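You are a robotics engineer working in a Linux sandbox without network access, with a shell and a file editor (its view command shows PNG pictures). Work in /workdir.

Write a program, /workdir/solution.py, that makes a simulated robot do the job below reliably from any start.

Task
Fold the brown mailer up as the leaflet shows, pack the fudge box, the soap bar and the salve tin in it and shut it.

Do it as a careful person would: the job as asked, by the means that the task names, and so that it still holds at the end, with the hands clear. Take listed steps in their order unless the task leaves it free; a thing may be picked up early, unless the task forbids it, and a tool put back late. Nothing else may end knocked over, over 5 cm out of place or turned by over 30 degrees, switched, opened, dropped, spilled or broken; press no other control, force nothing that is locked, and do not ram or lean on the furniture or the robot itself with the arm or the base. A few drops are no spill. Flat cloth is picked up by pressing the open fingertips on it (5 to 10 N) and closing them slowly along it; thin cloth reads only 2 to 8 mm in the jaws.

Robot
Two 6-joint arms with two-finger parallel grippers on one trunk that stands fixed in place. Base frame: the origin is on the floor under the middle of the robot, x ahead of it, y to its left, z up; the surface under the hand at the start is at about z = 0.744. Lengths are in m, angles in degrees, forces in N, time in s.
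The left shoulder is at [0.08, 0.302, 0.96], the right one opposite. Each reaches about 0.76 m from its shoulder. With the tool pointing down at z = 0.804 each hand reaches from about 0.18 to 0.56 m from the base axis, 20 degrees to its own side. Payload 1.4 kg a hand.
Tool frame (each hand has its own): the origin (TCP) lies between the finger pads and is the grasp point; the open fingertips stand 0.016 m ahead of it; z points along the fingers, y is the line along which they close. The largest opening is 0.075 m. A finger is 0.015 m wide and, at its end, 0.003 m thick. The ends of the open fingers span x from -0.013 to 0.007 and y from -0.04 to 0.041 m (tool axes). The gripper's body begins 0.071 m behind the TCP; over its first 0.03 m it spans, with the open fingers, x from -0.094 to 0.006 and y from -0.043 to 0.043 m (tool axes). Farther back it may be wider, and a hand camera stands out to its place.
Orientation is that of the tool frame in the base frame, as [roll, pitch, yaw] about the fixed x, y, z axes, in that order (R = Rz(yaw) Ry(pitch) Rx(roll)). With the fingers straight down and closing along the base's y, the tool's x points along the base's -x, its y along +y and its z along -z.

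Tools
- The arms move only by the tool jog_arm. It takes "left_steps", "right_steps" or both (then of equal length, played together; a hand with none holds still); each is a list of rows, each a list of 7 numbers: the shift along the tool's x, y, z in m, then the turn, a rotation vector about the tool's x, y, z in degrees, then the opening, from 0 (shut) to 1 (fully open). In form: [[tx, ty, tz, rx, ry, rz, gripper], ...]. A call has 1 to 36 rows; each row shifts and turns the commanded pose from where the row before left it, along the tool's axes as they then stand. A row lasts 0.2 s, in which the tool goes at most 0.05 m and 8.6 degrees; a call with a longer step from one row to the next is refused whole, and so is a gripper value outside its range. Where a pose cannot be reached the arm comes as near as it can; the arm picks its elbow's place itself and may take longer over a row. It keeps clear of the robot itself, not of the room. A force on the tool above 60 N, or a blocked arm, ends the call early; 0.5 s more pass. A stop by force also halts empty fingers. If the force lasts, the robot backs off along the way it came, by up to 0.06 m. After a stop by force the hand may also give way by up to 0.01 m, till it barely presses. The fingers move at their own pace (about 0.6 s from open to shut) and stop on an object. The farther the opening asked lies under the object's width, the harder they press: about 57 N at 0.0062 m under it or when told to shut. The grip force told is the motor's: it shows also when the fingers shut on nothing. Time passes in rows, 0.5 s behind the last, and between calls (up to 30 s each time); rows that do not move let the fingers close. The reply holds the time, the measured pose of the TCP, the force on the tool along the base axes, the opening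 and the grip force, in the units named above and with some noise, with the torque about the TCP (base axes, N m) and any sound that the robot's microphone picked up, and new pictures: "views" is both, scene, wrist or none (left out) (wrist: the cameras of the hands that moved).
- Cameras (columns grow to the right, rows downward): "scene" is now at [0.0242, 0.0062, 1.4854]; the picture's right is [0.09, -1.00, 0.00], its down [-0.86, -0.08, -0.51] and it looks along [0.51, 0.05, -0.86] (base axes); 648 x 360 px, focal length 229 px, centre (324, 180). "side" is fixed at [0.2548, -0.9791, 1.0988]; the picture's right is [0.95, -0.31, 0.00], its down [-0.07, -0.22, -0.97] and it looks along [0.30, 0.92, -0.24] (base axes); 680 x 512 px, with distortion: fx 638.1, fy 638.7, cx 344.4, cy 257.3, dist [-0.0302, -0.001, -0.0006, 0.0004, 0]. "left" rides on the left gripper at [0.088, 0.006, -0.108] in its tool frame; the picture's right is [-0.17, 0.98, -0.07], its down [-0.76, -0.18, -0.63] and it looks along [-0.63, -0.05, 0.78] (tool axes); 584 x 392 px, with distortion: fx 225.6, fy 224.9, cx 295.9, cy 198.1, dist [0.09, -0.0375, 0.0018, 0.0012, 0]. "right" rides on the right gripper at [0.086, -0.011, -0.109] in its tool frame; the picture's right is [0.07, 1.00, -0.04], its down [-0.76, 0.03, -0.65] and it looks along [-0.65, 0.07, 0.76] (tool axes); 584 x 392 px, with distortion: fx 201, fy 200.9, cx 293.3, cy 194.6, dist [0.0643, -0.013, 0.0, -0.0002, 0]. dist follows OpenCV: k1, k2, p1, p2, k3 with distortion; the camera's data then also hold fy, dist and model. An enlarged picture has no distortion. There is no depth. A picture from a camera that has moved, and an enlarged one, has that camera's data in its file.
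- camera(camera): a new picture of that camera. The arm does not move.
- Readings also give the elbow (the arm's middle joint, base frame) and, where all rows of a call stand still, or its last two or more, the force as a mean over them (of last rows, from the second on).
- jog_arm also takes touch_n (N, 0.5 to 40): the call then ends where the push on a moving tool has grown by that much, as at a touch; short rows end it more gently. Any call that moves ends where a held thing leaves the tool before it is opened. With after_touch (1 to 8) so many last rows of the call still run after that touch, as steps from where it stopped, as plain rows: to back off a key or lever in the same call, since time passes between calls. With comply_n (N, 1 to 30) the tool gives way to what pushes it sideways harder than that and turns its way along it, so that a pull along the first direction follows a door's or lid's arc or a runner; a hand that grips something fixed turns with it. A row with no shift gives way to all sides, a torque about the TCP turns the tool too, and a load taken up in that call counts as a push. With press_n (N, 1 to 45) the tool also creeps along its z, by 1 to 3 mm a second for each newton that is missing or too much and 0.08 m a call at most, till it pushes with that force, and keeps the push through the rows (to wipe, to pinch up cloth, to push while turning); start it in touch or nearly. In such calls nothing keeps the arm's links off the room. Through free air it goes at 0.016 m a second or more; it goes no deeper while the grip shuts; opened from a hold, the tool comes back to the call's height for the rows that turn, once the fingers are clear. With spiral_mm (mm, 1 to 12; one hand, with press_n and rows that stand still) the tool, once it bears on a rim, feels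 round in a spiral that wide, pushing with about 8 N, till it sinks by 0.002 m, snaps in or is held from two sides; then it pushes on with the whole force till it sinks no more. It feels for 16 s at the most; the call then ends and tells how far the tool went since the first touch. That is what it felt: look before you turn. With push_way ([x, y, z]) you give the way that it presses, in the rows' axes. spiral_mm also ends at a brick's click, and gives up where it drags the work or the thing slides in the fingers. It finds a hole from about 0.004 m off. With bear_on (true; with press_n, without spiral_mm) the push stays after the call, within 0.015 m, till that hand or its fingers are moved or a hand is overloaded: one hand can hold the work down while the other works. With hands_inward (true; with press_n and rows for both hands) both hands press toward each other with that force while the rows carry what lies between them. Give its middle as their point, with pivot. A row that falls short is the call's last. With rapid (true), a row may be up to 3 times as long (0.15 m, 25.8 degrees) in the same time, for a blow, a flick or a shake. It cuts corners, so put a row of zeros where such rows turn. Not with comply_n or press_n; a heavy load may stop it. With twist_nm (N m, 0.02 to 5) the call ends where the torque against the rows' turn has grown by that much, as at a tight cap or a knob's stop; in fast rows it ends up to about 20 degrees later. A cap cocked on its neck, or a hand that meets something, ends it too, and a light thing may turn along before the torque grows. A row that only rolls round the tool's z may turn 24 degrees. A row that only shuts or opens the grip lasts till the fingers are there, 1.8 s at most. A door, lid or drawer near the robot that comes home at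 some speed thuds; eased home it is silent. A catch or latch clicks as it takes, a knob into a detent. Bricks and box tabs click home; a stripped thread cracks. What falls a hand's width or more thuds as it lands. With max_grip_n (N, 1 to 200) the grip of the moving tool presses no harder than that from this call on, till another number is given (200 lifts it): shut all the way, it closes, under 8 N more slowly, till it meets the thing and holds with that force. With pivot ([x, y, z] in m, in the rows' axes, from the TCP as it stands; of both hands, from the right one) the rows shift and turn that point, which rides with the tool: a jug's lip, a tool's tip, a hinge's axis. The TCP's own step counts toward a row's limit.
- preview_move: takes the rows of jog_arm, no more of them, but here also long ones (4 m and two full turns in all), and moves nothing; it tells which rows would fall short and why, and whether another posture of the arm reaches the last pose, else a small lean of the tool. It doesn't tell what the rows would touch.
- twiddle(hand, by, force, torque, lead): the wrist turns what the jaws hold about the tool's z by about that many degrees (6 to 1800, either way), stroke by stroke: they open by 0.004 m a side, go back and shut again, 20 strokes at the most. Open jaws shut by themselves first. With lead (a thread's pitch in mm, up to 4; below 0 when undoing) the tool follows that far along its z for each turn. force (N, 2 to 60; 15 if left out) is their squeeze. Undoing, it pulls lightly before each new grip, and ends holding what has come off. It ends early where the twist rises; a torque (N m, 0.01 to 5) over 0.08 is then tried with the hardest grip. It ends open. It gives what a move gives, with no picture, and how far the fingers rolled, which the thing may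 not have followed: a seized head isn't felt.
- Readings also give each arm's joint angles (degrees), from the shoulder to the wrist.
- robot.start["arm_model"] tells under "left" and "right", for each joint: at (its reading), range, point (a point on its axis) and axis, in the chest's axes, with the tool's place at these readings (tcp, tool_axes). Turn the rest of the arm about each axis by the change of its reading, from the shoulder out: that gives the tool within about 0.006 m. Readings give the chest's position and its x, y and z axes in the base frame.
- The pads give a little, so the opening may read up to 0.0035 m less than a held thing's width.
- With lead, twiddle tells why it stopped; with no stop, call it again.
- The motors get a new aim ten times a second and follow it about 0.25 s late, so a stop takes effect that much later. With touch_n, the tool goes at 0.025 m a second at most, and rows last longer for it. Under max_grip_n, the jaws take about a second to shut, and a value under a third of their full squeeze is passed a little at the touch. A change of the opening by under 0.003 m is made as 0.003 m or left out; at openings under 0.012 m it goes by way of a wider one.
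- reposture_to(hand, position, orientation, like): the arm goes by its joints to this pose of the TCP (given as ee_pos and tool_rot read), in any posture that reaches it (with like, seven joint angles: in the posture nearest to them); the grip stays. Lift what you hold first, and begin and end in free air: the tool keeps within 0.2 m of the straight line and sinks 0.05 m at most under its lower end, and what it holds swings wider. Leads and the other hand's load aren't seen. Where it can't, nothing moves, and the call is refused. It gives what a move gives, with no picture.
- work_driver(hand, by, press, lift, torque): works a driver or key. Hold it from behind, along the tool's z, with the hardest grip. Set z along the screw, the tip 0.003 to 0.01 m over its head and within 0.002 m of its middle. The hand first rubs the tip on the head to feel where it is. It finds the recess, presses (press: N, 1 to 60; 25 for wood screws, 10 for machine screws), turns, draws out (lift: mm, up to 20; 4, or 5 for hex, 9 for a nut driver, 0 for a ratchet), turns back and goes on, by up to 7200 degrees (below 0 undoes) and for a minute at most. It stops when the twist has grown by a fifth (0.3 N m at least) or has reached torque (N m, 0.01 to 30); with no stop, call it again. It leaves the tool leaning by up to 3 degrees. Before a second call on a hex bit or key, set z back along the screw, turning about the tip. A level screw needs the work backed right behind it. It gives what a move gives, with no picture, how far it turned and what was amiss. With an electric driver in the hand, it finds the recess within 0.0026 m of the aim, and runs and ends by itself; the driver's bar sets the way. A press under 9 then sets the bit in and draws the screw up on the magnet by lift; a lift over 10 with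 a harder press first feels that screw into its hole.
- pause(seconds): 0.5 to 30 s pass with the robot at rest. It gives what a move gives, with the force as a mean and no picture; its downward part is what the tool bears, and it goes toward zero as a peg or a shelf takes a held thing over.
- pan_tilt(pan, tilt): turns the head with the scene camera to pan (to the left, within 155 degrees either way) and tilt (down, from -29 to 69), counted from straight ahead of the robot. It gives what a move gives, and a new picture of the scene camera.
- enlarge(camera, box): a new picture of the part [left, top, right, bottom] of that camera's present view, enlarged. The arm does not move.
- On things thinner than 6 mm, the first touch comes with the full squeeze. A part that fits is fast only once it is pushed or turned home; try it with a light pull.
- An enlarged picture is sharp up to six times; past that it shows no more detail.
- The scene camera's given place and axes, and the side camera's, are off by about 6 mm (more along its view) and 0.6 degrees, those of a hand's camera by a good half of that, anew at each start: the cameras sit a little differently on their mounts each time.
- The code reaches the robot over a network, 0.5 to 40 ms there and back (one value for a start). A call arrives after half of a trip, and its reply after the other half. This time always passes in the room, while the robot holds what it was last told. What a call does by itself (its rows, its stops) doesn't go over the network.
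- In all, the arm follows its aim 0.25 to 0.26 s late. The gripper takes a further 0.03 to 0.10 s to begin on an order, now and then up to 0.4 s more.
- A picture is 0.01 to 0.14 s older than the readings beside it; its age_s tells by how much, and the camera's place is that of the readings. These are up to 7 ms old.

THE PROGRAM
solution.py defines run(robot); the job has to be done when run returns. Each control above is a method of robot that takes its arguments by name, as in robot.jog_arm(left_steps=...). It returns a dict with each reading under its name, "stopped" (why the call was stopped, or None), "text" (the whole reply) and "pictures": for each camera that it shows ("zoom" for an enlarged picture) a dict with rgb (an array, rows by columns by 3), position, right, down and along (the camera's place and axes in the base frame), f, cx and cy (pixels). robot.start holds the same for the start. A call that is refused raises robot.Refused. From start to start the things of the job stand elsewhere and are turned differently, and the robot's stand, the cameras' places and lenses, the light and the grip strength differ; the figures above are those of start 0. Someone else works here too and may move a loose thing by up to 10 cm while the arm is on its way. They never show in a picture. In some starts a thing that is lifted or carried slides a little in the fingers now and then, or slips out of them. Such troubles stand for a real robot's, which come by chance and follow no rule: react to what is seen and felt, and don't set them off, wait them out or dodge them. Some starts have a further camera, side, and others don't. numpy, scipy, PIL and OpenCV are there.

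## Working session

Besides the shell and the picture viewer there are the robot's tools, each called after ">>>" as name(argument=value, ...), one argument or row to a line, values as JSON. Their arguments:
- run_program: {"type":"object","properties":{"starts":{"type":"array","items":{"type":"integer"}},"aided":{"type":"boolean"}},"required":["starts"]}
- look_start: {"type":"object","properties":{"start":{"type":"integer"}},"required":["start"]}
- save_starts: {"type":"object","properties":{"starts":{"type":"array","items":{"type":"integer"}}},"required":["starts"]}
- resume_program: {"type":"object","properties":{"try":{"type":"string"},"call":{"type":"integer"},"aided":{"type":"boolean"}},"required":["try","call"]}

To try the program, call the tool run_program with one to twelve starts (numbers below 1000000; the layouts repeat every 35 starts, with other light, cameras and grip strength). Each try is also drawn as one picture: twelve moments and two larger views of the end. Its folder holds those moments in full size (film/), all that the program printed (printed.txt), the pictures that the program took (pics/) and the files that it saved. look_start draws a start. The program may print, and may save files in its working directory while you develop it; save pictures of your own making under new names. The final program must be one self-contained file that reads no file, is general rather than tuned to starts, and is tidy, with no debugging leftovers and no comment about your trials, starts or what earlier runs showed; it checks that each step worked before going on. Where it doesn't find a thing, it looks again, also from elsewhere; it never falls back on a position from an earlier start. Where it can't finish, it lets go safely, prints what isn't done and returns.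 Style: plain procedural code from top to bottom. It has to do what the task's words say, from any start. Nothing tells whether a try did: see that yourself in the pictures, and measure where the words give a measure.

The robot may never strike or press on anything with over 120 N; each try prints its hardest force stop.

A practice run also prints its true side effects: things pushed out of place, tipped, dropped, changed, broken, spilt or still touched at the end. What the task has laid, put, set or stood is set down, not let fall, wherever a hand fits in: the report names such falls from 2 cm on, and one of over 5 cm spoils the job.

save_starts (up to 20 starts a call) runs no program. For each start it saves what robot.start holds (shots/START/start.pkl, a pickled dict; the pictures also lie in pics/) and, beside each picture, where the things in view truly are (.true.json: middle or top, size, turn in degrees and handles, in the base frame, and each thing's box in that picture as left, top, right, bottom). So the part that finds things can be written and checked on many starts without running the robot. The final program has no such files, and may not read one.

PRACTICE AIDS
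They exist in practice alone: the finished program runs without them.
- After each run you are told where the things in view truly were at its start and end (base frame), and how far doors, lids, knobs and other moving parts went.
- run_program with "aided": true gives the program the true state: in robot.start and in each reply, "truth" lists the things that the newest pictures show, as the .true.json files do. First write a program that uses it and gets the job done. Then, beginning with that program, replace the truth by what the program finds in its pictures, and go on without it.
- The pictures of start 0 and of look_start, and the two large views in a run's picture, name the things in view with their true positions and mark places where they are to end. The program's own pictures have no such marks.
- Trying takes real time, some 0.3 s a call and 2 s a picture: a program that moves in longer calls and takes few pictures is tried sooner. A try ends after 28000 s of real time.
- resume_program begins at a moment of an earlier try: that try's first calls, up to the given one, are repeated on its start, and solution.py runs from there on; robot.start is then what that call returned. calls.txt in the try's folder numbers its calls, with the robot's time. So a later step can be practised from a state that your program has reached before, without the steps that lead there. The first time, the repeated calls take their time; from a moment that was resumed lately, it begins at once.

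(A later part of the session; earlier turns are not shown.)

View /workdir/runs/192_start273/film.png

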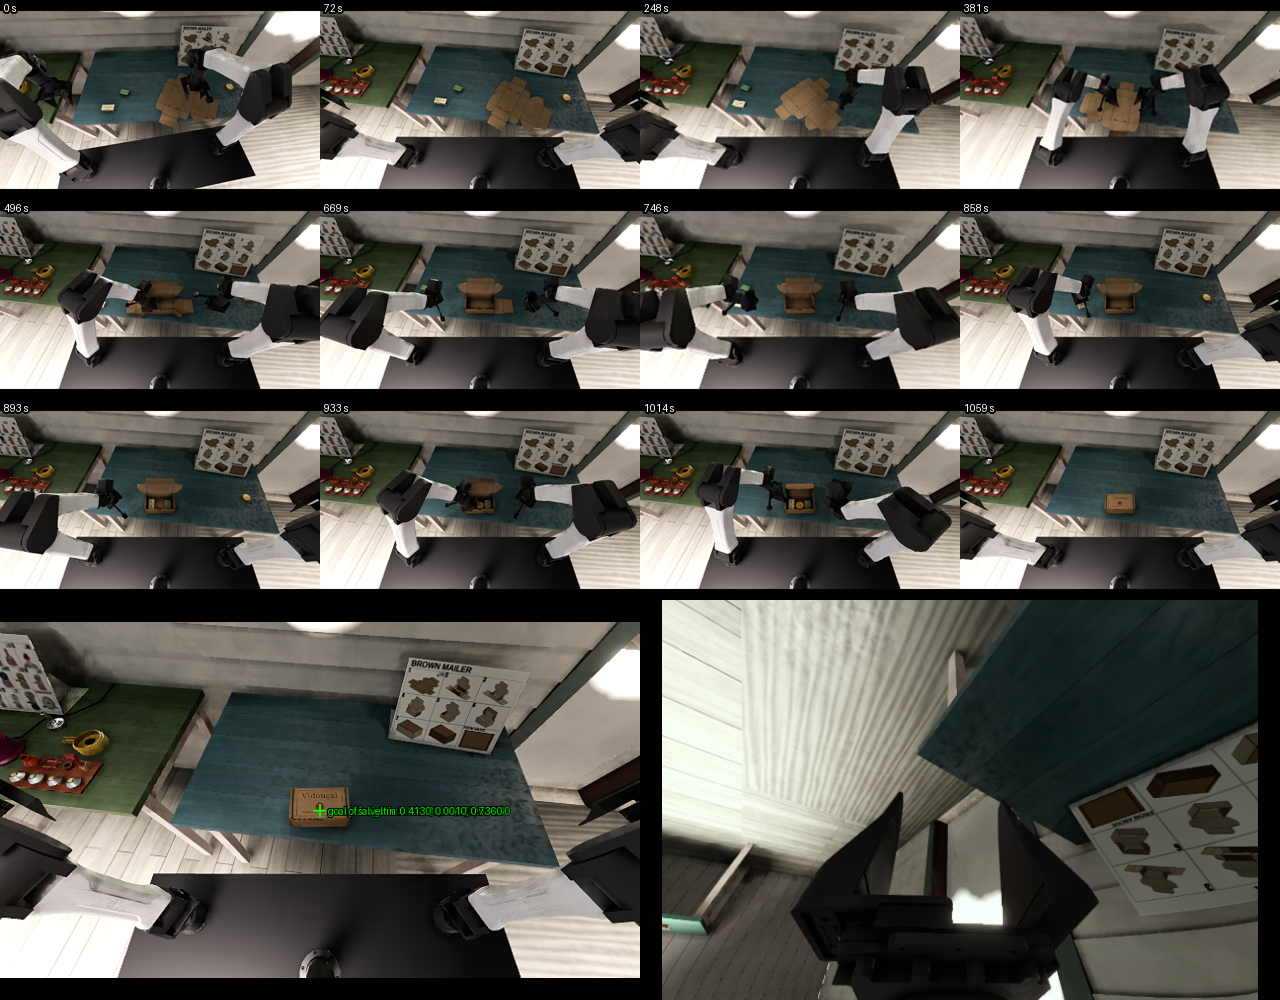

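>>> run_program(
  starts=[238,244,256,257,258,259,260,261,262,263,264,266],
)

```text
start 238: the program ran to its end; ended at 1150 s after 729 calls; force stops 0; side effects: none; picture: runs/193_start238/film.png
truly, at the start (base frame, m): brown mailer middle [0.455, -0.214, 0.734], turned 149.0 degrees; fudge box middle [0.44, 0.283, 0.743], turned 81.0 degrees; brown mailer inside top [0.453, -0.218, 0.736], turned 149.0 degrees; soap bar middle [0.551, 0.169, 0.742], turned 69.0 degrees; salve tin middle [0.472, -0.636, 0.742], turned -151.0 degrees; brown mailer right back ear middle [0.305, -0.228, 0.734], turned to -0.0 degrees (shut 90.0, open 0.0); brown mailer back wall middle [0.408, -0.292, 0.734], turned to -0.0 degrees (shut 90.0, open 0.0); brown mailer right lid wing middle [0.266, -0.311, 0.734], turned to 0.0 degrees (shut 90.0, open 0.0); brown mailer lid middle [0.361, -0.369, 0.734], turned to -0.0 degrees (shut 90.0, open 0.0); brown mailer right outer wall middle [0.344, -0.146, 0.734], turned to -0.0 degrees (shut 90.0, open 0.0); brown mailer right wall top middle [0.313, -0.127, 0.734], turned to -0.0 degrees (shut 90.0, open 0.0); brown mailer right inner wall middle [0.283, -0.109, 0.734], turned to -0.0 degrees (shut 90.0, open 0.0); brown mailer tuck flap middle [0.316, -0.443, 0.734], turned to -0.0 degrees (shut 90.0, open 0.0); brown mailer left back ear middle [0.512, -0.354, 0.734], turned to 0.0 degrees (shut 90.0, open 0.0); brown mailer left lid wing middle [0.455, -0.428, 0.734], turned to 0.0 degrees (shut 90.0, open 0.0); brown mailer right front ear middle [0.399, -0.074, 0.734], turned to -0.0 degrees (shut 90.0, open 0.0)
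truly, at the end (base frame, m): brown mailer middle [0.401, -0.001, 0.734], turned -89.0 degrees; fudge box middle [0.398, 0.057, 0.746], turned 1.0 degrees; brown mailer inside top [0.405, -0.001, 0.736], turned -89.0 degrees; soap bar middle [0.404, -0.059, 0.745], turned 2.0 degrees; salve tin middle [0.402, -0.002, 0.745], turned -34.0 degrees
truly, parts that move: brown mailer right back ear turns from 90 (shut) to 0 (open) degrees: -0 at the start, -64.5 to 152.1 on the way, 89.5 at the end; brown mailer back wall turns from 90 (shut) to 0 (open) degrees: -0 at the start, -0 to 158 on the way, 91.2 at the end; brown mailer right lid wing turns from 90 (shut) to 0 (open) degrees: 0 at the start, 0 to 159.8 on the way, 91.8 at the end; brown mailer lid turns from 90 (shut) to 0 (open) degrees: -0 at the start, -17.3 to 91.1 on the way, 91.1 at the end; brown mailer right outer wall turns from 90 (shut) to 0 (open) degrees: -0 at the start, -0 to 90.4 on the way, 89.6 at the end; brown mailer right wall top turns from 90 (shut) to 0 (open) degrees: -0 at the start, -0.4 to 98.9 on the way, 88.1 at the end; brown mailer right inner wall turns from 90 (shut) to 0 (open) degrees: -0 at the start, -0 to 105.3 on the way, 91.3 at the end; brown mailer tuck flap turns from 90 (shut) to 0 (open) degrees: -0 at the start, -0 to 124.6 on the way, 88.5 at the end

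start 244: the program ran to its end; ended at 1107 s after 681 calls; force stops 0; side effects: none; picture: runs/193_start244/film.png
truly, at the start (base frame, m): brown mailer middle [0.324, -0.068, 0.745], turned -114.0 degrees; fudge box middle [0.53, 0.135, 0.754], turned 119.0 degrees; brown mailer inside top [0.327, -0.069, 0.747], turned -114.0 degrees; soap bar middle [0.232, 0.282, 0.754], turned 13.0 degrees; salve tin middle [0.334, -0.379, 0.754], turned 82.0 degrees; brown mailer left front ear middle [0.291, 0.08, 0.745], turned to -0.0 degrees (shut 90.0, open 0.0); brown mailer right back ear middle [0.356, -0.215, 0.745], turned to 0.0 degrees (shut 90.0, open 0.0); brown mailer right outer wall middle [0.27, -0.187, 0.745], turned to -0.0 degrees (shut 90.0, open 0.0); brown mailer left wall top middle [0.392, 0.085, 0.745], turned to 0.0 degrees (shut 90.0, open 0.0); brown mailer left outer wall middle [0.377, 0.052, 0.745], turned to -0.0 degrees (shut 90.0, open 0.0); brown mailer right wall top middle [0.255, -0.22, 0.745], turned to 0.0 degrees (shut 90.0, open 0.0); brown mailer left inner wall middle [0.406, 0.117, 0.745], turned to 0.0 degrees (shut 90.0, open 0.0); brown mailer right inner wall middle [0.241, -0.252, 0.745], turned to 0.0 degrees (shut 90.0, open 0.0); brown mailer right lid wing middle [0.444, -0.244, 0.745], turned to 0.0 degrees (shut 90.0, open 0.0); brown mailer back wall middle [0.407, -0.105, 0.745], turned to -0.0 degrees (shut 90.0, open 0.0); brown mailer front wall middle [0.24, -0.03, 0.745], turned to 0.0 degrees (shut 90.0, open 0.0)
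truly, at the end (base frame, m): brown mailer middle [0.398, -0.001, 0.745], turned -90.0 degrees; fudge box middle [0.402, 0.052, 0.757], turned -177.0 degrees; brown mailer inside top [0.402, -0.001, 0.747], turned -90.0 degrees; soap bar middle [0.408, -0.059, 0.757], turned 2.0 degrees; salve tin middle [0.403, 0.0, 0.757], turned 36.0 degrees
truly, parts that move: brown mailer left front ear turns from 90 (shut) to 0 (open) degrees: -0 at the start, -75 to 154.7 on the way, 89.5 at the end; brown mailer right back ear turns from 90 (shut) to 0 (open) degrees: 0 at the start, -75.2 to 154.9 on the way, 89.5 at the end; brown mailer right outer wall turns from 90 (shut) to 0 (open) degrees: -0 at the start, -0 to 90.4 on the way, 89.6 at the end; brown mailer left wall top turns from 90 (shut) to 0 (open) degrees: 0 at the start, 0 to 94 on the way, 91.3 at the end; brown mailer left outer wall turns from 90 (shut) to 0 (open) degrees: -0 at the start, -0 to 90.4 on the way, 89.6 at the end; brown mailer right wall top turns from 90 (shut) to 0 (open) degrees: 0 at the start, -0.4 to 94.1 on the way, 93 at the end; brown mailer left inner wall turns from 90 (shut) to 0 (open) degrees: 0 at the start, 0 to 119.4 on the way, 88.1 at the end; brown mailer right inner wall turns from 90 (shut) to 0 (open) degrees: 0 at the start, 0 to 103.9 on the way, 86.3 at the end

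start 256: the program ran to its end; ended at 787 s after 498 calls; force stops 0; side effects: none; picture: runs/193_start256/film.png
truly, at the start (base frame, m): brown mailer middle [0.444, 0.094, 0.735], turned -86.0 degrees; fudge box middle [0.401, 0.395, 0.744], turned 48.0 degrees; brown mailer inside top [0.448, 0.095, 0.737], turned -86.0 degrees; soap bar middle [0.574, 0.326, 0.743], turned 165.0 degrees; salve tin middle [0.498, -0.377, 0.744], turned -126.0 degrees; brown mailer right front ear middle [0.362, -0.033, 0.735], turned to -0.0 degrees (shut 90.0, open 0.0); brown mailer front wall middle [0.353, 0.088, 0.735], turned to 0.0 degrees (shut 90.0, open 0.0); brown mailer right outer wall middle [0.453, -0.036, 0.735], turned to -0.0 degrees (shut 90.0, open 0.0); brown mailer right wall top middle [0.456, -0.072, 0.735], turned to 0.0 degrees (shut 90.0, open 0.0); brown mailer right inner wall middle [0.458, -0.107, 0.735], turned to 0.0 degrees (shut 90.0, open 0.0); brown mailer left front ear middle [0.346, 0.209, 0.735], turned to -0.0 degrees (shut 90.0, open 0.0); brown mailer left inner wall middle [0.43, 0.296, 0.735], turned to 0.0 degrees (shut 90.0, open 0.0); brown mailer left wall top middle [0.433, 0.261, 0.735], turned to 0.0 degrees (shut 90.0, open 0.0); brown mailer left outer wall middle [0.435, 0.225, 0.735], turned to -0.0 degrees (shut 90.0, open 0.0); brown mailer right back ear middle [0.542, -0.02, 0.735], turned to 0.0 degrees (shut 90.0, open 0.0); brown mailer left back ear middle [0.526, 0.222, 0.735], turned to 0.0 degrees (shut 90.0, open 0.0)
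truly, at the end (base frame, m): brown mailer middle [0.422, 0.01, 0.735], turned -90.0 degrees; fudge box middle [0.426, 0.068, 0.747], turned 0.0 degrees; brown mailer inside top [0.426, 0.01, 0.737], turned -90.0 degrees; soap bar middle [0.43, -0.045, 0.746], turned -178.0 degrees; salve tin middle [0.428, 0.012, 0.747], turned -44.0 degrees
truly, parts that move: brown mailer right front ear turns from 90 (shut) to 0 (open) degrees: -0 at the start, -75.3 to 155.9 on the way, 89.5 at the end; brown mailer front wall turns from 90 (shut) to 0 (open) degrees: 0 at the start, 0 to 160.4 on the way, 89.2 at the end; brown mailer right outer wall turns from 90 (shut) to 0 (open) degrees: -0 at the start, -0 to 90.4 on the way, 89.6 at the end; brown mailer right wall top turns from 90 (shut) to 0 (open) degrees: 0 at the start, -0.4 to 94 on the way, 93.6 at the end; brown mailer right inner wall turns from 90 (shut) to 0 (open) degrees: 0 at the start, 0 to 120.2 on the way, 85.7 at the end; brown mailer left front ear turns from 90 (shut) to 0 (open) degrees: -0 at the start, -75.3 to 162.4 on the way, 89.6 at the end; brown mailer left inner wall turns from 90 (shut) to 0 (open) degrees: 0 at the start, 0 to 109.6 on the way, 86.1 at the end; brown mailer left wall top turns from 90 (shut) to 0 (open) degrees: 0 at the start, 0 to 98.7 on the way, 93.2 at the end

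start 257: the program ran to its end; ended at 974 s after 595 calls; force stops 0; side effects: none; picture: runs/193_start257/film.png
truly, at the start (base frame, m): brown mailer middle [0.455, -0.061, 0.736], turned -107.0 degrees; fudge box middle [0.453, 0.235, 0.745], turned -136.0 degrees; brown mailer inside top [0.459, -0.062, 0.738], turned -107.0 degrees; soap bar middle [0.633, 0.269, 0.745], turned -46.0 degrees; salve tin middle [0.394, -0.505, 0.744], turned 43.0 degrees; brown mailer right front ear middle [0.333, -0.151, 0.736], turned to -0.0 degrees (shut 90.0, open 0.0); brown mailer right wall top middle [0.406, -0.221, 0.736], turned to 0.0 degrees (shut 90.0, open 0.0); brown mailer right inner wall middle [0.396, -0.254, 0.736], turned to 0.0 degrees (shut 90.0, open 0.0); brown mailer right outer wall middle [0.417, -0.186, 0.736], turned to -0.0 degrees (shut 90.0, open 0.0); brown mailer right back ear middle [0.506, -0.203, 0.736], turned to 0.0 degrees (shut 90.0, open 0.0); brown mailer front wall middle [0.368, -0.034, 0.736], turned to 0.0 degrees (shut 90.0, open 0.0); brown mailer back wall middle [0.543, -0.088, 0.736], turned to -0.0 degrees (shut 90.0, open 0.0); brown mailer right lid wing middle [0.597, -0.22, 0.736], turned to 0.0 degrees (shut 90.0, open 0.0); brown mailer left front ear middle [0.404, 0.081, 0.736], turned to -0.0 degrees (shut 90.0, open 0.0); brown mailer lid middle [0.629, -0.114, 0.736], turned to -0.0 degrees (shut 90.0, open 0.0); brown mailer left outer wall middle [0.493, 0.064, 0.736], turned to -0.0 degrees (shut 90.0, open 0.0)
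truly, at the end (base frame, m): brown mailer middle [0.405, 0.008, 0.736], turned -90.0 degrees; fudge box middle [0.407, 0.067, 0.748], turned 179.0 degrees; brown mailer inside top [0.409, 0.008, 0.738], turned -90.0 degrees; soap bar middle [0.407, -0.048, 0.748], turned 0.0 degrees; salve tin middle [0.408, 0.01, 0.747], turned 146.0 degrees
truly, parts that move: brown mailer right front ear turns from 90 (shut) to 0 (open) degrees: -0 at the start, -72.7 to 153.5 on the way, 89.5 at the end; brown mailer right wall top turns from 90 (shut) to 0 (open) degrees: 0 at the start, -0.4 to 94.1 on the way, 87.3 at the end; brown mailer right inner wall turns from 90 (shut) to 0 (open) degrees: 0 at the start, 0 to 119.9 on the way, 92.1 at the end; brown mailer right outer wall turns from 90 (shut) to 0 (open) degrees: -0 at the start, -0 to 90.4 on the way, 89.6 at the end; brown mailer right back ear turns from 90 (shut) to 0 (open) degrees: 0 at the start, -74.8 to 152.7 on the way, 89.5 at the end; brown mailer front wall turns from 90 (shut) to 0 (open) degrees: 0 at the start, 0 to 159.5 on the way, 89.2 at the end; brown mailer back wall turns from 90 (shut) to 0 (open) degrees: -0 at the start, -0 to 161.3 on the way, 91.2 at the end; brown mailer right lid wing turns from 90 (shut) to 0 (open) degrees: 0 at the start, 0 to 159.3 on the way, 91.5 at the end

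start 258: the program ran to its end; ended at 1014 s after 631 calls; force stops 0; side effects: none; picture: runs/193_start258/film.png
truly, at the start (base frame, m): brown mailer middle [0.442, -0.123, 0.749], turned 12.0 degrees; fudge box middle [0.301, 0.318, 0.758], turned 84.0 degrees; brown mailer inside top [0.441, -0.119, 0.75], turned 12.0 degrees; soap bar middle [0.468, 0.259, 0.757], turned -89.0 degrees; salve tin middle [0.555, -0.322, 0.756], turned -10.0 degrees; brown mailer left outer wall middle [0.313, -0.15, 0.749], turned to -0.0 degrees (shut 90.0, open 0.0); brown mailer left back ear middle [0.305, -0.059, 0.749], turned to 0.0 degrees (shut 90.0, open 0.0); brown mailer left wall top middle [0.278, -0.157, 0.749], turned to -0.0 degrees (shut 90.0, open 0.0); brown mailer left lid wing middle [0.296, 0.033, 0.749], turned to 0.0 degrees (shut 90.0, open 0.0); brown mailer tuck flap middle [0.388, 0.139, 0.749], turned to -0.0 degrees (shut 90.0, open 0.0); brown mailer left inner wall middle [0.243, -0.164, 0.749], turned to -0.0 degrees (shut 90.0, open 0.0); brown mailer lid middle [0.405, 0.055, 0.749], turned to -0.0 degrees (shut 90.0, open 0.0); brown mailer left front ear middle [0.341, -0.236, 0.749], turned to -0.0 degrees (shut 90.0, open 0.0); brown mailer back wall middle [0.423, -0.033, 0.749], turned to -0.0 degrees (shut 90.0, open 0.0); brown mailer front wall middle [0.46, -0.213, 0.749], turned to 0.0 degrees (shut 90.0, open 0.0); brown mailer right lid wing middle [0.514, 0.077, 0.749], turned to 0.0 degrees (shut 90.0, open 0.0)
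truly, at the end (base frame, m): brown mailer middle [0.41, 0.0, 0.749], turned -89.0 degrees; fudge box middle [0.413, 0.05, 0.761], turned 0.0 degrees; brown mailer inside top [0.414, 0.0, 0.75], turned -89.0 degrees; soap bar middle [0.415, -0.052, 0.76], turned -177.0 degrees; salve tin middle [0.412, 0.001, 0.759], turned 72.0 degrees
truly, parts that move: brown mailer left outer wall turns from 90 (shut) to 0 (open) degrees: -0 at the start, -0 to 90.4 on the way, 89.6 at the end; brown mailer left back ear turns from 90 (shut) to 0 (open) degrees: 0 at the start, -73.9 to 158.3 on the way, 89.5 at the end; brown mailer left wall top turns from 90 (shut) to 0 (open) degrees: -0 at the start, -0 to 98.5 on the way, 93.8 at the end; brown mailer left lid wing turns from 90 (shut) to 0 (open) degrees: 0 at the start, 0 to 160.5 on the way, 137.1 at the end; brown mailer tuck flap turns from 90 (shut) to 0 (open) degrees: -0 at the start, -0 to 127.8 on the way, 88.5 at the end; brown mailer left inner wall turns from 90 (shut) to 0 (open) degrees: -0 at the start, -0 to 109.4 on the way, 85.4 at the end; brown mailer lid turns from 90 (shut) to 0 (open) degrees: -0 at the start, -16.3 to 91.2 on the way, 91.2 at the end; brown mailer left front ear turns from 90 (shut) to 0 (open) degrees: -0 at the start, -76.3 to 156.1 on the way, 89.5 at the end
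Trouble in shutting the lid: the lid does not stay shut

start 259: the program ran to its end; ended at 908 s after 576 calls; force stops 0; side effects: none; picture: runs/193_start259/film.png
truly, at the start (base frame, m): brown mailer middle [0.372, 0.011, 0.747], turned -43.0 degrees; fudge box middle [0.382, 0.267, 0.756], turned -124.0 degrees; brown mailer inside top [0.374, 0.013, 0.748], turned -43.0 degrees; soap bar middle [0.337, 0.542, 0.755], turned 157.0 degrees; salve tin middle [0.351, -0.257, 0.755], turned -55.0 degrees; brown mailer left inner wall middle [0.224, 0.148, 0.747], turned to 0.0 degrees (shut 90.0, open 0.0); brown mailer left wall top middle [0.25, 0.124, 0.747], turned to -0.0 degrees (shut 90.0, open 0.0); brown mailer left back ear middle [0.344, 0.159, 0.747], turned to 0.0 degrees (shut 90.0, open 0.0); brown mailer left outer wall middle [0.276, 0.1, 0.747], turned to -0.0 degrees (shut 90.0, open 0.0); brown mailer left lid wing middle [0.414, 0.219, 0.747], turned to 0.0 degrees (shut 90.0, open 0.0); brown mailer left front ear middle [0.222, 0.027, 0.747], turned to -0.0 degrees (shut 90.0, open 0.0); brown mailer back wall middle [0.434, 0.078, 0.747], turned to -0.0 degrees (shut 90.0, open 0.0); brown mailer right front ear middle [0.399, -0.138, 0.747], turned to -0.0 degrees (shut 90.0, open 0.0); brown mailer lid middle [0.495, 0.143, 0.747], turned to -0.0 degrees (shut 90.0, open 0.0); brown mailer front wall middle [0.31, -0.056, 0.747], turned to 0.0 degrees (shut 90.0, open 0.0); brown mailer tuck flap middle [0.554, 0.206, 0.747], turned to -0.0 degrees (shut 90.0, open 0.0)
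truly, at the end (base frame, m): brown mailer middle [0.397, -0.01, 0.747], turned -90.0 degrees; fudge box middle [0.399, 0.049, 0.759], turned 180.0 degrees; brown mailer inside top [0.401, -0.01, 0.748], turned -90.0 degrees; soap bar middle [0.401, -0.067, 0.758], turned -179.0 degrees; salve tin middle [0.402, -0.006, 0.758], turned -113.0 degrees
truly, parts that move: brown mailer left inner wall turns from 90 (shut) to 0 (open) degrees: 0 at the start, 0 to 119.6 on the way, 94.7 at the end; brown mailer left wall top turns from 90 (shut) to 0 (open) degrees: -0 at the start, -0 to 85.8 on the way, 84.6 at the end; brown mailer left back ear turns from 90 (shut) to 0 (open) degrees: 0 at the start, -69.4 to 154.8 on the way, 89.5 at the end; brown mailer left outer wall turns from 90 (shut) to 0 (open) degrees: -0 at the start, -0 to 90.4 on the way, 89.6 at the end; brown mailer left lid wing turns from 90 (shut) to 0 (open) degrees: 0 at the start, 0 to 160.4 on the way, 92.3 at the end; brown mailer left front ear turns from 90 (shut) to 0 (open) degrees: -0 at the start, -74.6 to 151.2 on the way, 89.5 at the end; brown mailer back wall turns from 90 (shut) to 0 (open) degrees: -0 at the start, -0 to 159.6 on the way, 91.2 at the end; brown mailer right front ear turns from 90 (shut) to 0 (open) degrees: -0 at the start, -74.6 to 153.3 on the way, 89.5 at the end

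start 260: the program ran to its end; ended at 922 s after 608 calls; force stops 0; side effects: none; picture: runs/193_start260/film.png
truly, at the start (base frame, m): brown mailer middle [0.473, 0.179, 0.749], turned 166.0 degrees; fudge box middle [0.376, 0.466, 0.758], turned -155.0 degrees; brown mailer inside top [0.472, 0.175, 0.751], turned 166.0 degrees; soap bar middle [0.297, 0.413, 0.758], turned 136.0 degrees; salve tin middle [0.431, -0.269, 0.757], turned -144.0 degrees; brown mailer right lid wing middle [0.322, 0.029, 0.749], turned to 0.0 degrees (shut 90.0, open 0.0); brown mailer right inner wall middle [0.277, 0.227, 0.749], turned to 0.0 degrees (shut 90.0, open 0.0); brown mailer right wall top middle [0.311, 0.219, 0.749], turned to 0.0 degrees (shut 90.0, open 0.0); brown mailer right back ear middle [0.334, 0.12, 0.749], turned to 0.0 degrees (shut 90.0, open 0.0); brown mailer right front ear middle [0.377, 0.296, 0.749], turned to -0.0 degrees (shut 90.0, open 0.0); brown mailer right outer wall middle [0.346, 0.21, 0.749], turned to -0.0 degrees (shut 90.0, open 0.0); brown mailer lid middle [0.43, 0.003, 0.749], turned to -0.0 degrees (shut 90.0, open 0.0); brown mailer tuck flap middle [0.409, -0.081, 0.749], turned to -0.0 degrees (shut 90.0, open 0.0); brown mailer back wall middle [0.451, 0.09, 0.749], turned to -0.0 degrees (shut 90.0, open 0.0); brown mailer front wall middle [0.495, 0.268, 0.749], turned to 0.0 degrees (shut 90.0, open 0.0); brown mailer left lid wing middle [0.538, -0.024, 0.749], turned to 0.0 degrees (shut 90.0, open 0.0)
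truly, at the end (base frame, m): brown mailer middle [0.401, -0.003, 0.749], turned -91.0 degrees; fudge box middle [0.405, 0.055, 0.761], turned 177.0 degrees; brown mailer inside top [0.405, -0.003, 0.751], turned -91.0 degrees; soap bar middle [0.407, -0.057, 0.761], turned 178.0 degrees; salve tin middle [0.406, -0.001, 0.76], turned 167.0 degrees
truly, parts that move: brown mailer right lid wing turns from 90 (shut) to 0 (open) degrees: 0 at the start, 0 to 160.2 on the way, 91.7 at the end; brown mailer right inner wall turns from 90 (shut) to 0 (open) degrees: 0 at the start, 0 to 120.1 on the way, 88.3 at the end; brown mailer right wall top turns from 90 (shut) to 0 (open) degrees: 0 at the start, -0.5 to 94 on the way, 91 at the end; brown mailer right back ear turns from 90 (shut) to 0 (open) degrees: 0 at the start, -75.7 to 156.6 on the way, 89.5 at the end; brown mailer right front ear turns from 90 (shut) to 0 (open) degrees: -0 at the start, -75.6 to 153.5 on the way, 89.5 at the end; brown mailer right outer wall turns from 90 (shut) to 0 (open) degrees: -0 at the start, -0 to 90.4 on the way, 89.6 at the end; brown mailer lid turns from 90 (shut) to 0 (open) degrees: -0 at the start, -17.1 to 91.2 on the way, 91.1 at the end; brown mailer tuck flap turns from 90 (shut) to 0 (open) degrees: -0 at the start, -0 to 114.3 on the way, 88.5 at the end

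start 261: the program ran to its end; ended at 908 s after 578 calls; force stops 0; side effects: none; picture: runs/193_start261/film.png
truly, at the start (base frame, m): brown mailer middle [0.422, 0.034, 0.741], turned -159.0 degrees; fudge box middle [0.433, 0.453, 0.749], turned -133.0 degrees; brown mailer inside top [0.424, 0.03, 0.742], turned -159.0 degrees; soap bar middle [0.362, 0.304, 0.749], turned 94.0 degrees; salve tin middle [0.347, -0.277, 0.749], turned 31.0 degrees; brown mailer right wall top middle [0.267, -0.027, 0.741], turned to -0.0 degrees (shut 90.0, open 0.0); brown mailer right inner wall middle [0.234, -0.04, 0.741], turned to -0.0 degrees (shut 90.0, open 0.0); brown mailer right outer wall middle [0.3, -0.014, 0.741], turned to -0.0 degrees (shut 90.0, open 0.0); brown mailer right back ear middle [0.342, -0.094, 0.741], turned to 0.0 degrees (shut 90.0, open 0.0); brown mailer front wall middle [0.389, 0.119, 0.741], turned to 0.0 degrees (shut 90.0, open 0.0); brown mailer right front ear middle [0.277, 0.074, 0.741], turned to -0.0 degrees (shut 90.0, open 0.0); brown mailer right lid wing middle [0.385, -0.176, 0.741], turned to 0.0 degrees (shut 90.0, open 0.0); brown mailer back wall middle [0.456, -0.051, 0.741], turned to -0.0 degrees (shut 90.0, open 0.0); brown mailer left front ear middle [0.502, 0.162, 0.741], turned to -0.0 degrees (shut 90.0, open 0.0); brown mailer lid middle [0.489, -0.135, 0.741], turned to -0.0 degrees (shut 90.0, open 0.0); brown mailer left outer wall middle [0.544, 0.082, 0.741], turned to -0.0 degrees (shut 90.0, open 0.0)
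truly, at the end (base frame, m): brown mailer middle [0.402, -0.01, 0.741], turned -90.0 degrees; fudge box middle [0.406, 0.047, 0.752], turned 180.0 degrees; brown mailer inside top [0.406, -0.01, 0.742], turned -90.0 degrees; soap bar middle [0.405, -0.065, 0.752], turned 1.0 degrees; salve tin middle [0.405, -0.008, 0.752], turned 126.0 degrees
truly, parts that move: brown mailer right wall top turns from 90 (shut) to 0 (open) degrees: -0 at the start, -0.4 to 98.6 on the way, 89.6 at the end; brown mailer right inner wall turns from 90 (shut) to 0 (open) degrees: -0 at the start, -0 to 109.4 on the way, 89.8 at the end; brown mailer right outer wall turns from 90 (shut) to 0 (open) degrees: -0 at the start, -0 to 90.4 on the way, 89.6 at the end; brown mailer right back ear turns from 90 (shut) to 0 (open) degrees: 0 at the start, -72.4 to 151.2 on the way, 89.5 at the end; brown mailer front wall turns from 90 (shut) to 0 (open) degrees: 0 at the start, 0 to 160.2 on the way, 89.3 at the end; brown mailer right front ear turns from 90 (shut) to 0 (open) degrees: -0 at the start, -74.7 to 156.1 on the way, 89.5 at the end; brown mailer right lid wing turns from 90 (shut) to 0 (open) degrees: 0 at the start, 0 to 157.2 on the way, 90.4 at the end; brown mailer back wall turns from 90 (shut) to 0 (open) degrees: -0 at the start, -0 to 160.6 on the way, 91.1 at the end

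start 262: the program ran to its end; ended at 1069 s after 678 calls; force stops 0; side effects: none; picture: runs/193_start262/film.png
truly, at the start (base frame, m): brown mailer middle [0.471, 0.052, 0.734], turned 28.0 degrees; fudge box middle [0.383, -0.356, 0.743], turned 105.0 degrees; brown mailer inside top [0.469, 0.055, 0.736], turned 28.0 degrees; soap bar middle [0.279, 0.362, 0.743], turned 143.0 degrees; salve tin middle [0.482, 0.369, 0.742], turned 43.0 degrees; brown mailer tuck flap middle [0.346, 0.289, 0.734], turned to -0.0 degrees (shut 90.0, open 0.0); brown mailer lid middle [0.386, 0.212, 0.734], turned to -0.0 degrees (shut 90.0, open 0.0); brown mailer left lid wing middle [0.288, 0.161, 0.734], turned to 0.0 degrees (shut 90.0, open 0.0); brown mailer left inner wall middle [0.292, -0.042, 0.734], turned to 0.0 degrees (shut 90.0, open 0.0); brown mailer back wall middle [0.428, 0.133, 0.734], turned to -0.0 degrees (shut 90.0, open 0.0); brown mailer left back ear middle [0.321, 0.075, 0.734], turned to 0.0 degrees (shut 90.0, open 0.0); brown mailer left wall top middle [0.323, -0.026, 0.734], turned to 0.0 degrees (shut 90.0, open 0.0); brown mailer right lid wing middle [0.484, 0.265, 0.734], turned to 0.0 degrees (shut 90.0, open 0.0); brown mailer left outer wall middle [0.355, -0.009, 0.734], turned to -0.0 degrees (shut 90.0, open 0.0); brown mailer left front ear middle [0.405, -0.084, 0.734], turned to -0.0 degrees (shut 90.0, open 0.0); brown mailer right back ear middle [0.536, 0.188, 0.734], turned to 0.0 degrees (shut 90.0, open 0.0)
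truly, at the end (base frame, m): brown mailer middle [0.371, 0.01, 0.734], turned -87.0 degrees; fudge box middle [0.371, 0.071, 0.746], turned -179.0 degrees; brown mailer inside top [0.375, 0.011, 0.736], turned -87.0 degrees; soap bar middle [0.377, -0.049, 0.746], turned -173.0 degrees; salve tin middle [0.376, 0.012, 0.745], turned 38.0 degrees
truly, parts that move: brown mailer tuck flap turns from 90 (shut) to 0 (open) degrees: -0 at the start, -0 to 125.7 on the way, 88.5 at the end; brown mailer lid turns from 90 (shut) to 0 (open) degrees: -0 at the start, -11.9 to 91.2 on the way, 91.1 at the end; brown mailer left lid wing turns from 90 (shut) to 0 (open) degrees: 0 at the start, 0 to 159.4 on the way, 91.6 at the end; brown mailer left inner wall turns from 90 (shut) to 0 (open) degrees: 0 at the start, -0.3 to 111.8 on the way, 85 at the end; brown mailer back wall turns from 90 (shut) to 0 (open) degrees: -0 at the start, -0.1 to 158.8 on the way, 91.1 at the end; brown mailer left back ear turns from 90 (shut) to 0 (open) degrees: 0 at the start, -61.8 to 153.9 on the way, 89.5 at the end; brown mailer left wall top turns from 90 (shut) to 0 (open) degrees: 0 at the start, -0.4 to 98 on the way, 94.4 at the end; brown mailer right lid wing turns from 90 (shut) to 0 (open) degrees: 0 at the start, 0 to 158.7 on the way, 91.2 at the end

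start 263: the program ran to its end; ended at 900 s after 575 calls; force stops 0; side effects: none; picture: runs/193_start263/film.png
truly, at the start (base frame, m): brown mailer middle [0.463, 0.053, 0.749], turned -71.0 degrees; fudge box middle [0.469, 0.457, 0.758], turned 138.0 degrees; brown mailer inside top [0.467, 0.054, 0.751], turned -71.0 degrees; soap bar middle [0.375, 0.368, 0.758], turned -24.0 degrees; salve tin middle [0.316, -0.119, 0.758], turned -11.0 degrees; brown mailer front wall middle [0.377, 0.023, 0.749], turned to 0.0 degrees (shut 90.0, open 0.0); brown mailer right front ear middle [0.417, -0.091, 0.749], turned to -0.0 degrees (shut 90.0, open 0.0); brown mailer left front ear middle [0.338, 0.138, 0.749], turned to -0.0 degrees (shut 90.0, open 0.0); brown mailer left inner wall middle [0.397, 0.244, 0.749], turned to 0.0 degrees (shut 90.0, open 0.0); brown mailer left wall top middle [0.408, 0.211, 0.749], turned to 0.0 degrees (shut 90.0, open 0.0); brown mailer left outer wall middle [0.42, 0.177, 0.749], turned to -0.0 degrees (shut 90.0, open 0.0); brown mailer right outer wall middle [0.506, -0.071, 0.749], turned to -0.0 degrees (shut 90.0, open 0.0); brown mailer right wall top middle [0.517, -0.105, 0.749], turned to 0.0 degrees (shut 90.0, open 0.0); brown mailer left back ear middle [0.508, 0.197, 0.749], turned to 0.0 degrees (shut 90.0, open 0.0); brown mailer right inner wall middle [0.529, -0.138, 0.749], turned to 0.0 degrees (shut 90.0, open 0.0); brown mailer back wall middle [0.549, 0.083, 0.749], turned to -0.0 degrees (shut 90.0, open 0.0)
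truly, at the end (base frame, m): brown mailer middle [0.413, 0.004, 0.749], turned -89.0 degrees; fudge box middle [0.414, 0.063, 0.761], turned -179.0 degrees; brown mailer inside top [0.417, 0.004, 0.751], turned -89.0 degrees; soap bar middle [0.415, -0.053, 0.761], turned 1.0 degrees; salve tin middle [0.415, 0.006, 0.761], turned 67.0 degrees
truly, parts that move: brown mailer front wall turns from 90 (shut) to 0 (open) degrees: 0 at the start, 0 to 160.2 on the way, 89.2 at the end; brown mailer right front ear turns from 90 (shut) to 0 (open) degrees: -0 at the start, -74.7 to 156.5 on the way, 89.5 at the end; brown mailer left front ear turns from 90 (shut) to 0 (open) degrees: -0 at the start, -74.7 to 156.7 on the way, 89.5 at the end; brown mailer left inner wall turns from 90 (shut) to 0 (open) degrees: 0 at the start, 0 to 103.3 on the way, 87.7 at the end; brown mailer left wall top turns from 90 (shut) to 0 (open) degrees: 0 at the start, 0 to 94 on the way, 91.7 at the end; brown mailer left outer wall turns from 90 (shut) to 0 (open) degrees: -0 at the start, -0 to 90.4 on the way, 89.6 at the end; brown mailer right outer wall turns from 90 (shut) to 0 (open) degrees: -0 at the start, -0 to 90.4 on the way, 89.6 at the end; brown mailer right wall top turns from 90 (shut) to 0 (open) degrees: 0 at the start, -0.4 to 92.5 on the way, 90.9 at the end

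start 264: the program ran to its end; ended at 994 s after 619 calls; force stops 0; side effects: none; picture: runs/193_start264/film.png
truly, at the start (base frame, m): brown mailer middle [0.289, 0.083, 0.751], turned -101.0 degrees; fudge box middle [0.486, 0.25, 0.76], turned 44.0 degrees; brown mailer inside top [0.293, 0.083, 0.753], turned -101.0 degrees; soap bar middle [0.413, 0.383, 0.76], turned 19.0 degrees; salve tin middle [0.346, -0.368, 0.758], turned -161.0 degrees; brown mailer right outer wall middle [0.265, -0.045, 0.751], turned to -0.0 degrees (shut 90.0, open 0.0); brown mailer left wall top middle [0.32, 0.247, 0.751], turned to 0.0 degrees (shut 90.0, open 0.0); brown mailer left outer wall middle [0.313, 0.212, 0.751], turned to -0.0 degrees (shut 90.0, open 0.0); brown mailer left inner wall middle [0.326, 0.282, 0.751], turned to 0.0 degrees (shut 90.0, open 0.0); brown mailer right wall top middle [0.259, -0.081, 0.751], turned to 0.0 degrees (shut 90.0, open 0.0); brown mailer right front ear middle [0.179, -0.019, 0.751], turned to -0.0 degrees (shut 90.0, open 0.0); brown mailer right back ear middle [0.356, -0.052, 0.751], turned to 0.0 degrees (shut 90.0, open 0.0); brown mailer right inner wall middle [0.252, -0.115, 0.751], turned to 0.0 degrees (shut 90.0, open 0.0); brown mailer left front ear middle [0.223, 0.219, 0.751], turned to -0.0 degrees (shut 90.0, open 0.0); brown mailer left back ear middle [0.4, 0.186, 0.751], turned to 0.0 degrees (shut 90.0, open 0.0); brown mailer front wall middle [0.2, 0.1, 0.751], turned to 0.0 degrees (shut 90.0, open 0.0)
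truly, at the end (base frame, m): brown mailer middle [0.405, 0.009, 0.751], turned -89.0 degrees; fudge box middle [0.401, 0.067, 0.763], turned 1.0 degrees; brown mailer inside top [0.409, 0.009, 0.753], turned -89.0 degrees; soap bar middle [0.41, -0.048, 0.763], turned 2.0 degrees; salve tin middle [0.41, 0.011, 0.761], turned -84.0 degrees
truly, parts that move: brown mailer right outer wall turns from 90 (shut) to 0 (open) degrees: -0 at the start, -0 to 90.4 on the way, 89.6 at the end; brown mailer left wall top turns from 90 (shut) to 0 (open) degrees: 0 at the start, 0 to 98.9 on the way, 92.9 at the end; brown mailer left outer wall turns from 90 (shut) to 0 (open) degrees: -0 at the start, -0 to 90.4 on the way, 89.6 at the end; brown mailer left inner wall turns from 90 (shut) to 0 (open) degrees: 0 at the start, 0 to 111.7 on the way, 86.4 at the end; brown mailer right wall top turns from 90 (shut) to 0 (open) degrees: 0 at the start, -0.4 to 98.6 on the way, 88.7 at the end; brown mailer right front ear turns from 90 (shut) to 0 (open) degrees: -0 at the start, -75.2 to 152.6 on the way, 89.5 at the end; brown mailer right back ear turns from 90 (shut) to 0 (open) degrees: 0 at the start, -73.6 to 156.6 on the way, 89.5 at the end; brown mailer right inner wall turns from 90 (shut) to 0 (open) degrees: 0 at the start, -0.1 to 101.6 on the way, 90.6 at the end

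start 266: the program ran to its end; ended at 892 s after 661 calls; force stops 0; side effects: none; picture: runs/193_start266/film.png
truly, at the start (base frame, m): brown mailer middle [0.35, 0.004, 0.747], turned -20.0 degrees; fudge box middle [0.211, 0.454, 0.755], turned 101.0 degrees; brown mailer inside top [0.352, 0.008, 0.748], turned -20.0 degrees; soap bar middle [0.352, 0.498, 0.756], turned 28.0 degrees; salve tin middle [0.279, -0.23, 0.755], turned -153.0 degrees; brown mailer left front ear middle [0.205, -0.038, 0.747], turned to -0.0 degrees (shut 90.0, open 0.0); brown mailer left outer wall middle [0.228, 0.05, 0.747], turned to -0.0 degrees (shut 90.0, open 0.0); brown mailer front wall middle [0.319, -0.081, 0.747], turned to 0.0 degrees (shut 90.0, open 0.0); brown mailer left wall top middle [0.194, 0.063, 0.747], turned to -0.0 degrees (shut 90.0, open 0.0); brown mailer left lid wing middle [0.31, 0.214, 0.747], turned to 0.0 degrees (shut 90.0, open 0.0); brown mailer left inner wall middle [0.161, 0.075, 0.747], turned to -0.0 degrees (shut 90.0, open 0.0); brown mailer left back ear middle [0.268, 0.131, 0.747], turned to 0.0 degrees (shut 90.0, open 0.0); brown mailer back wall middle [0.382, 0.09, 0.747], turned to -0.0 degrees (shut 90.0, open 0.0); brown mailer tuck flap middle [0.444, 0.255, 0.747], turned to -0.0 degrees (shut 90.0, open 0.0); brown mailer right front ear middle [0.433, -0.122, 0.747], turned to -0.0 degrees (shut 90.0, open 0.0); brown mailer lid middle [0.414, 0.174, 0.747], turned to -0.0 degrees (shut 90.0, open 0.0)
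truly, at the end (base frame, m): brown mailer middle [0.419, 0.006, 0.747], turned -88.0 degrees; fudge box middle [0.419, 0.063, 0.758], turned 1.0 degrees; brown mailer inside top [0.423, 0.006, 0.748], turned -88.0 degrees; soap bar middle [0.422, -0.049, 0.759], turned 1.0 degrees; salve tin middle [0.42, 0.01, 0.758], turned 152.0 degrees
truly, parts that move: brown mailer left front ear turns from 90 (shut) to 0 (open) degrees: -0 at the start, -77.5 to 157.4 on the way, 89.6 at the end; brown mailer left outer wall turns from 90 (shut) to 0 (open) degrees: -0 at the start, -0 to 90.4 on the way, 89.6 at the end; brown mailer front wall turns from 90 (shut) to 0 (open) degrees: 0 at the start, -0.1 to 161 on the way, 89.2 at the end; brown mailer left wall top turns from 90 (shut) to 0 (open) degrees: -0 at the start, -0 to 98.3 on the way, 92.9 at the end; brown mailer left lid wing turns from 90 (shut) to 0 (open) degrees: 0 at the start, 0 to 156.4 on the way, 89.9 at the end; brown mailer left inner wall turns from 90 (shut) to 0 (open) degrees: -0 at the start, -0 to 114.7 on the way, 86.5 at the end; brown mailer left back ear turns from 90 (shut) to 0 (open) degrees: 0 at the start, -73.9 to 153.2 on the way, 89.5 at the end; brown mailer back wall turns from 90 (shut) to 0 (open) degrees: -0 at the start, -0 to 161.1 on the way, 91.1 at the end
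```

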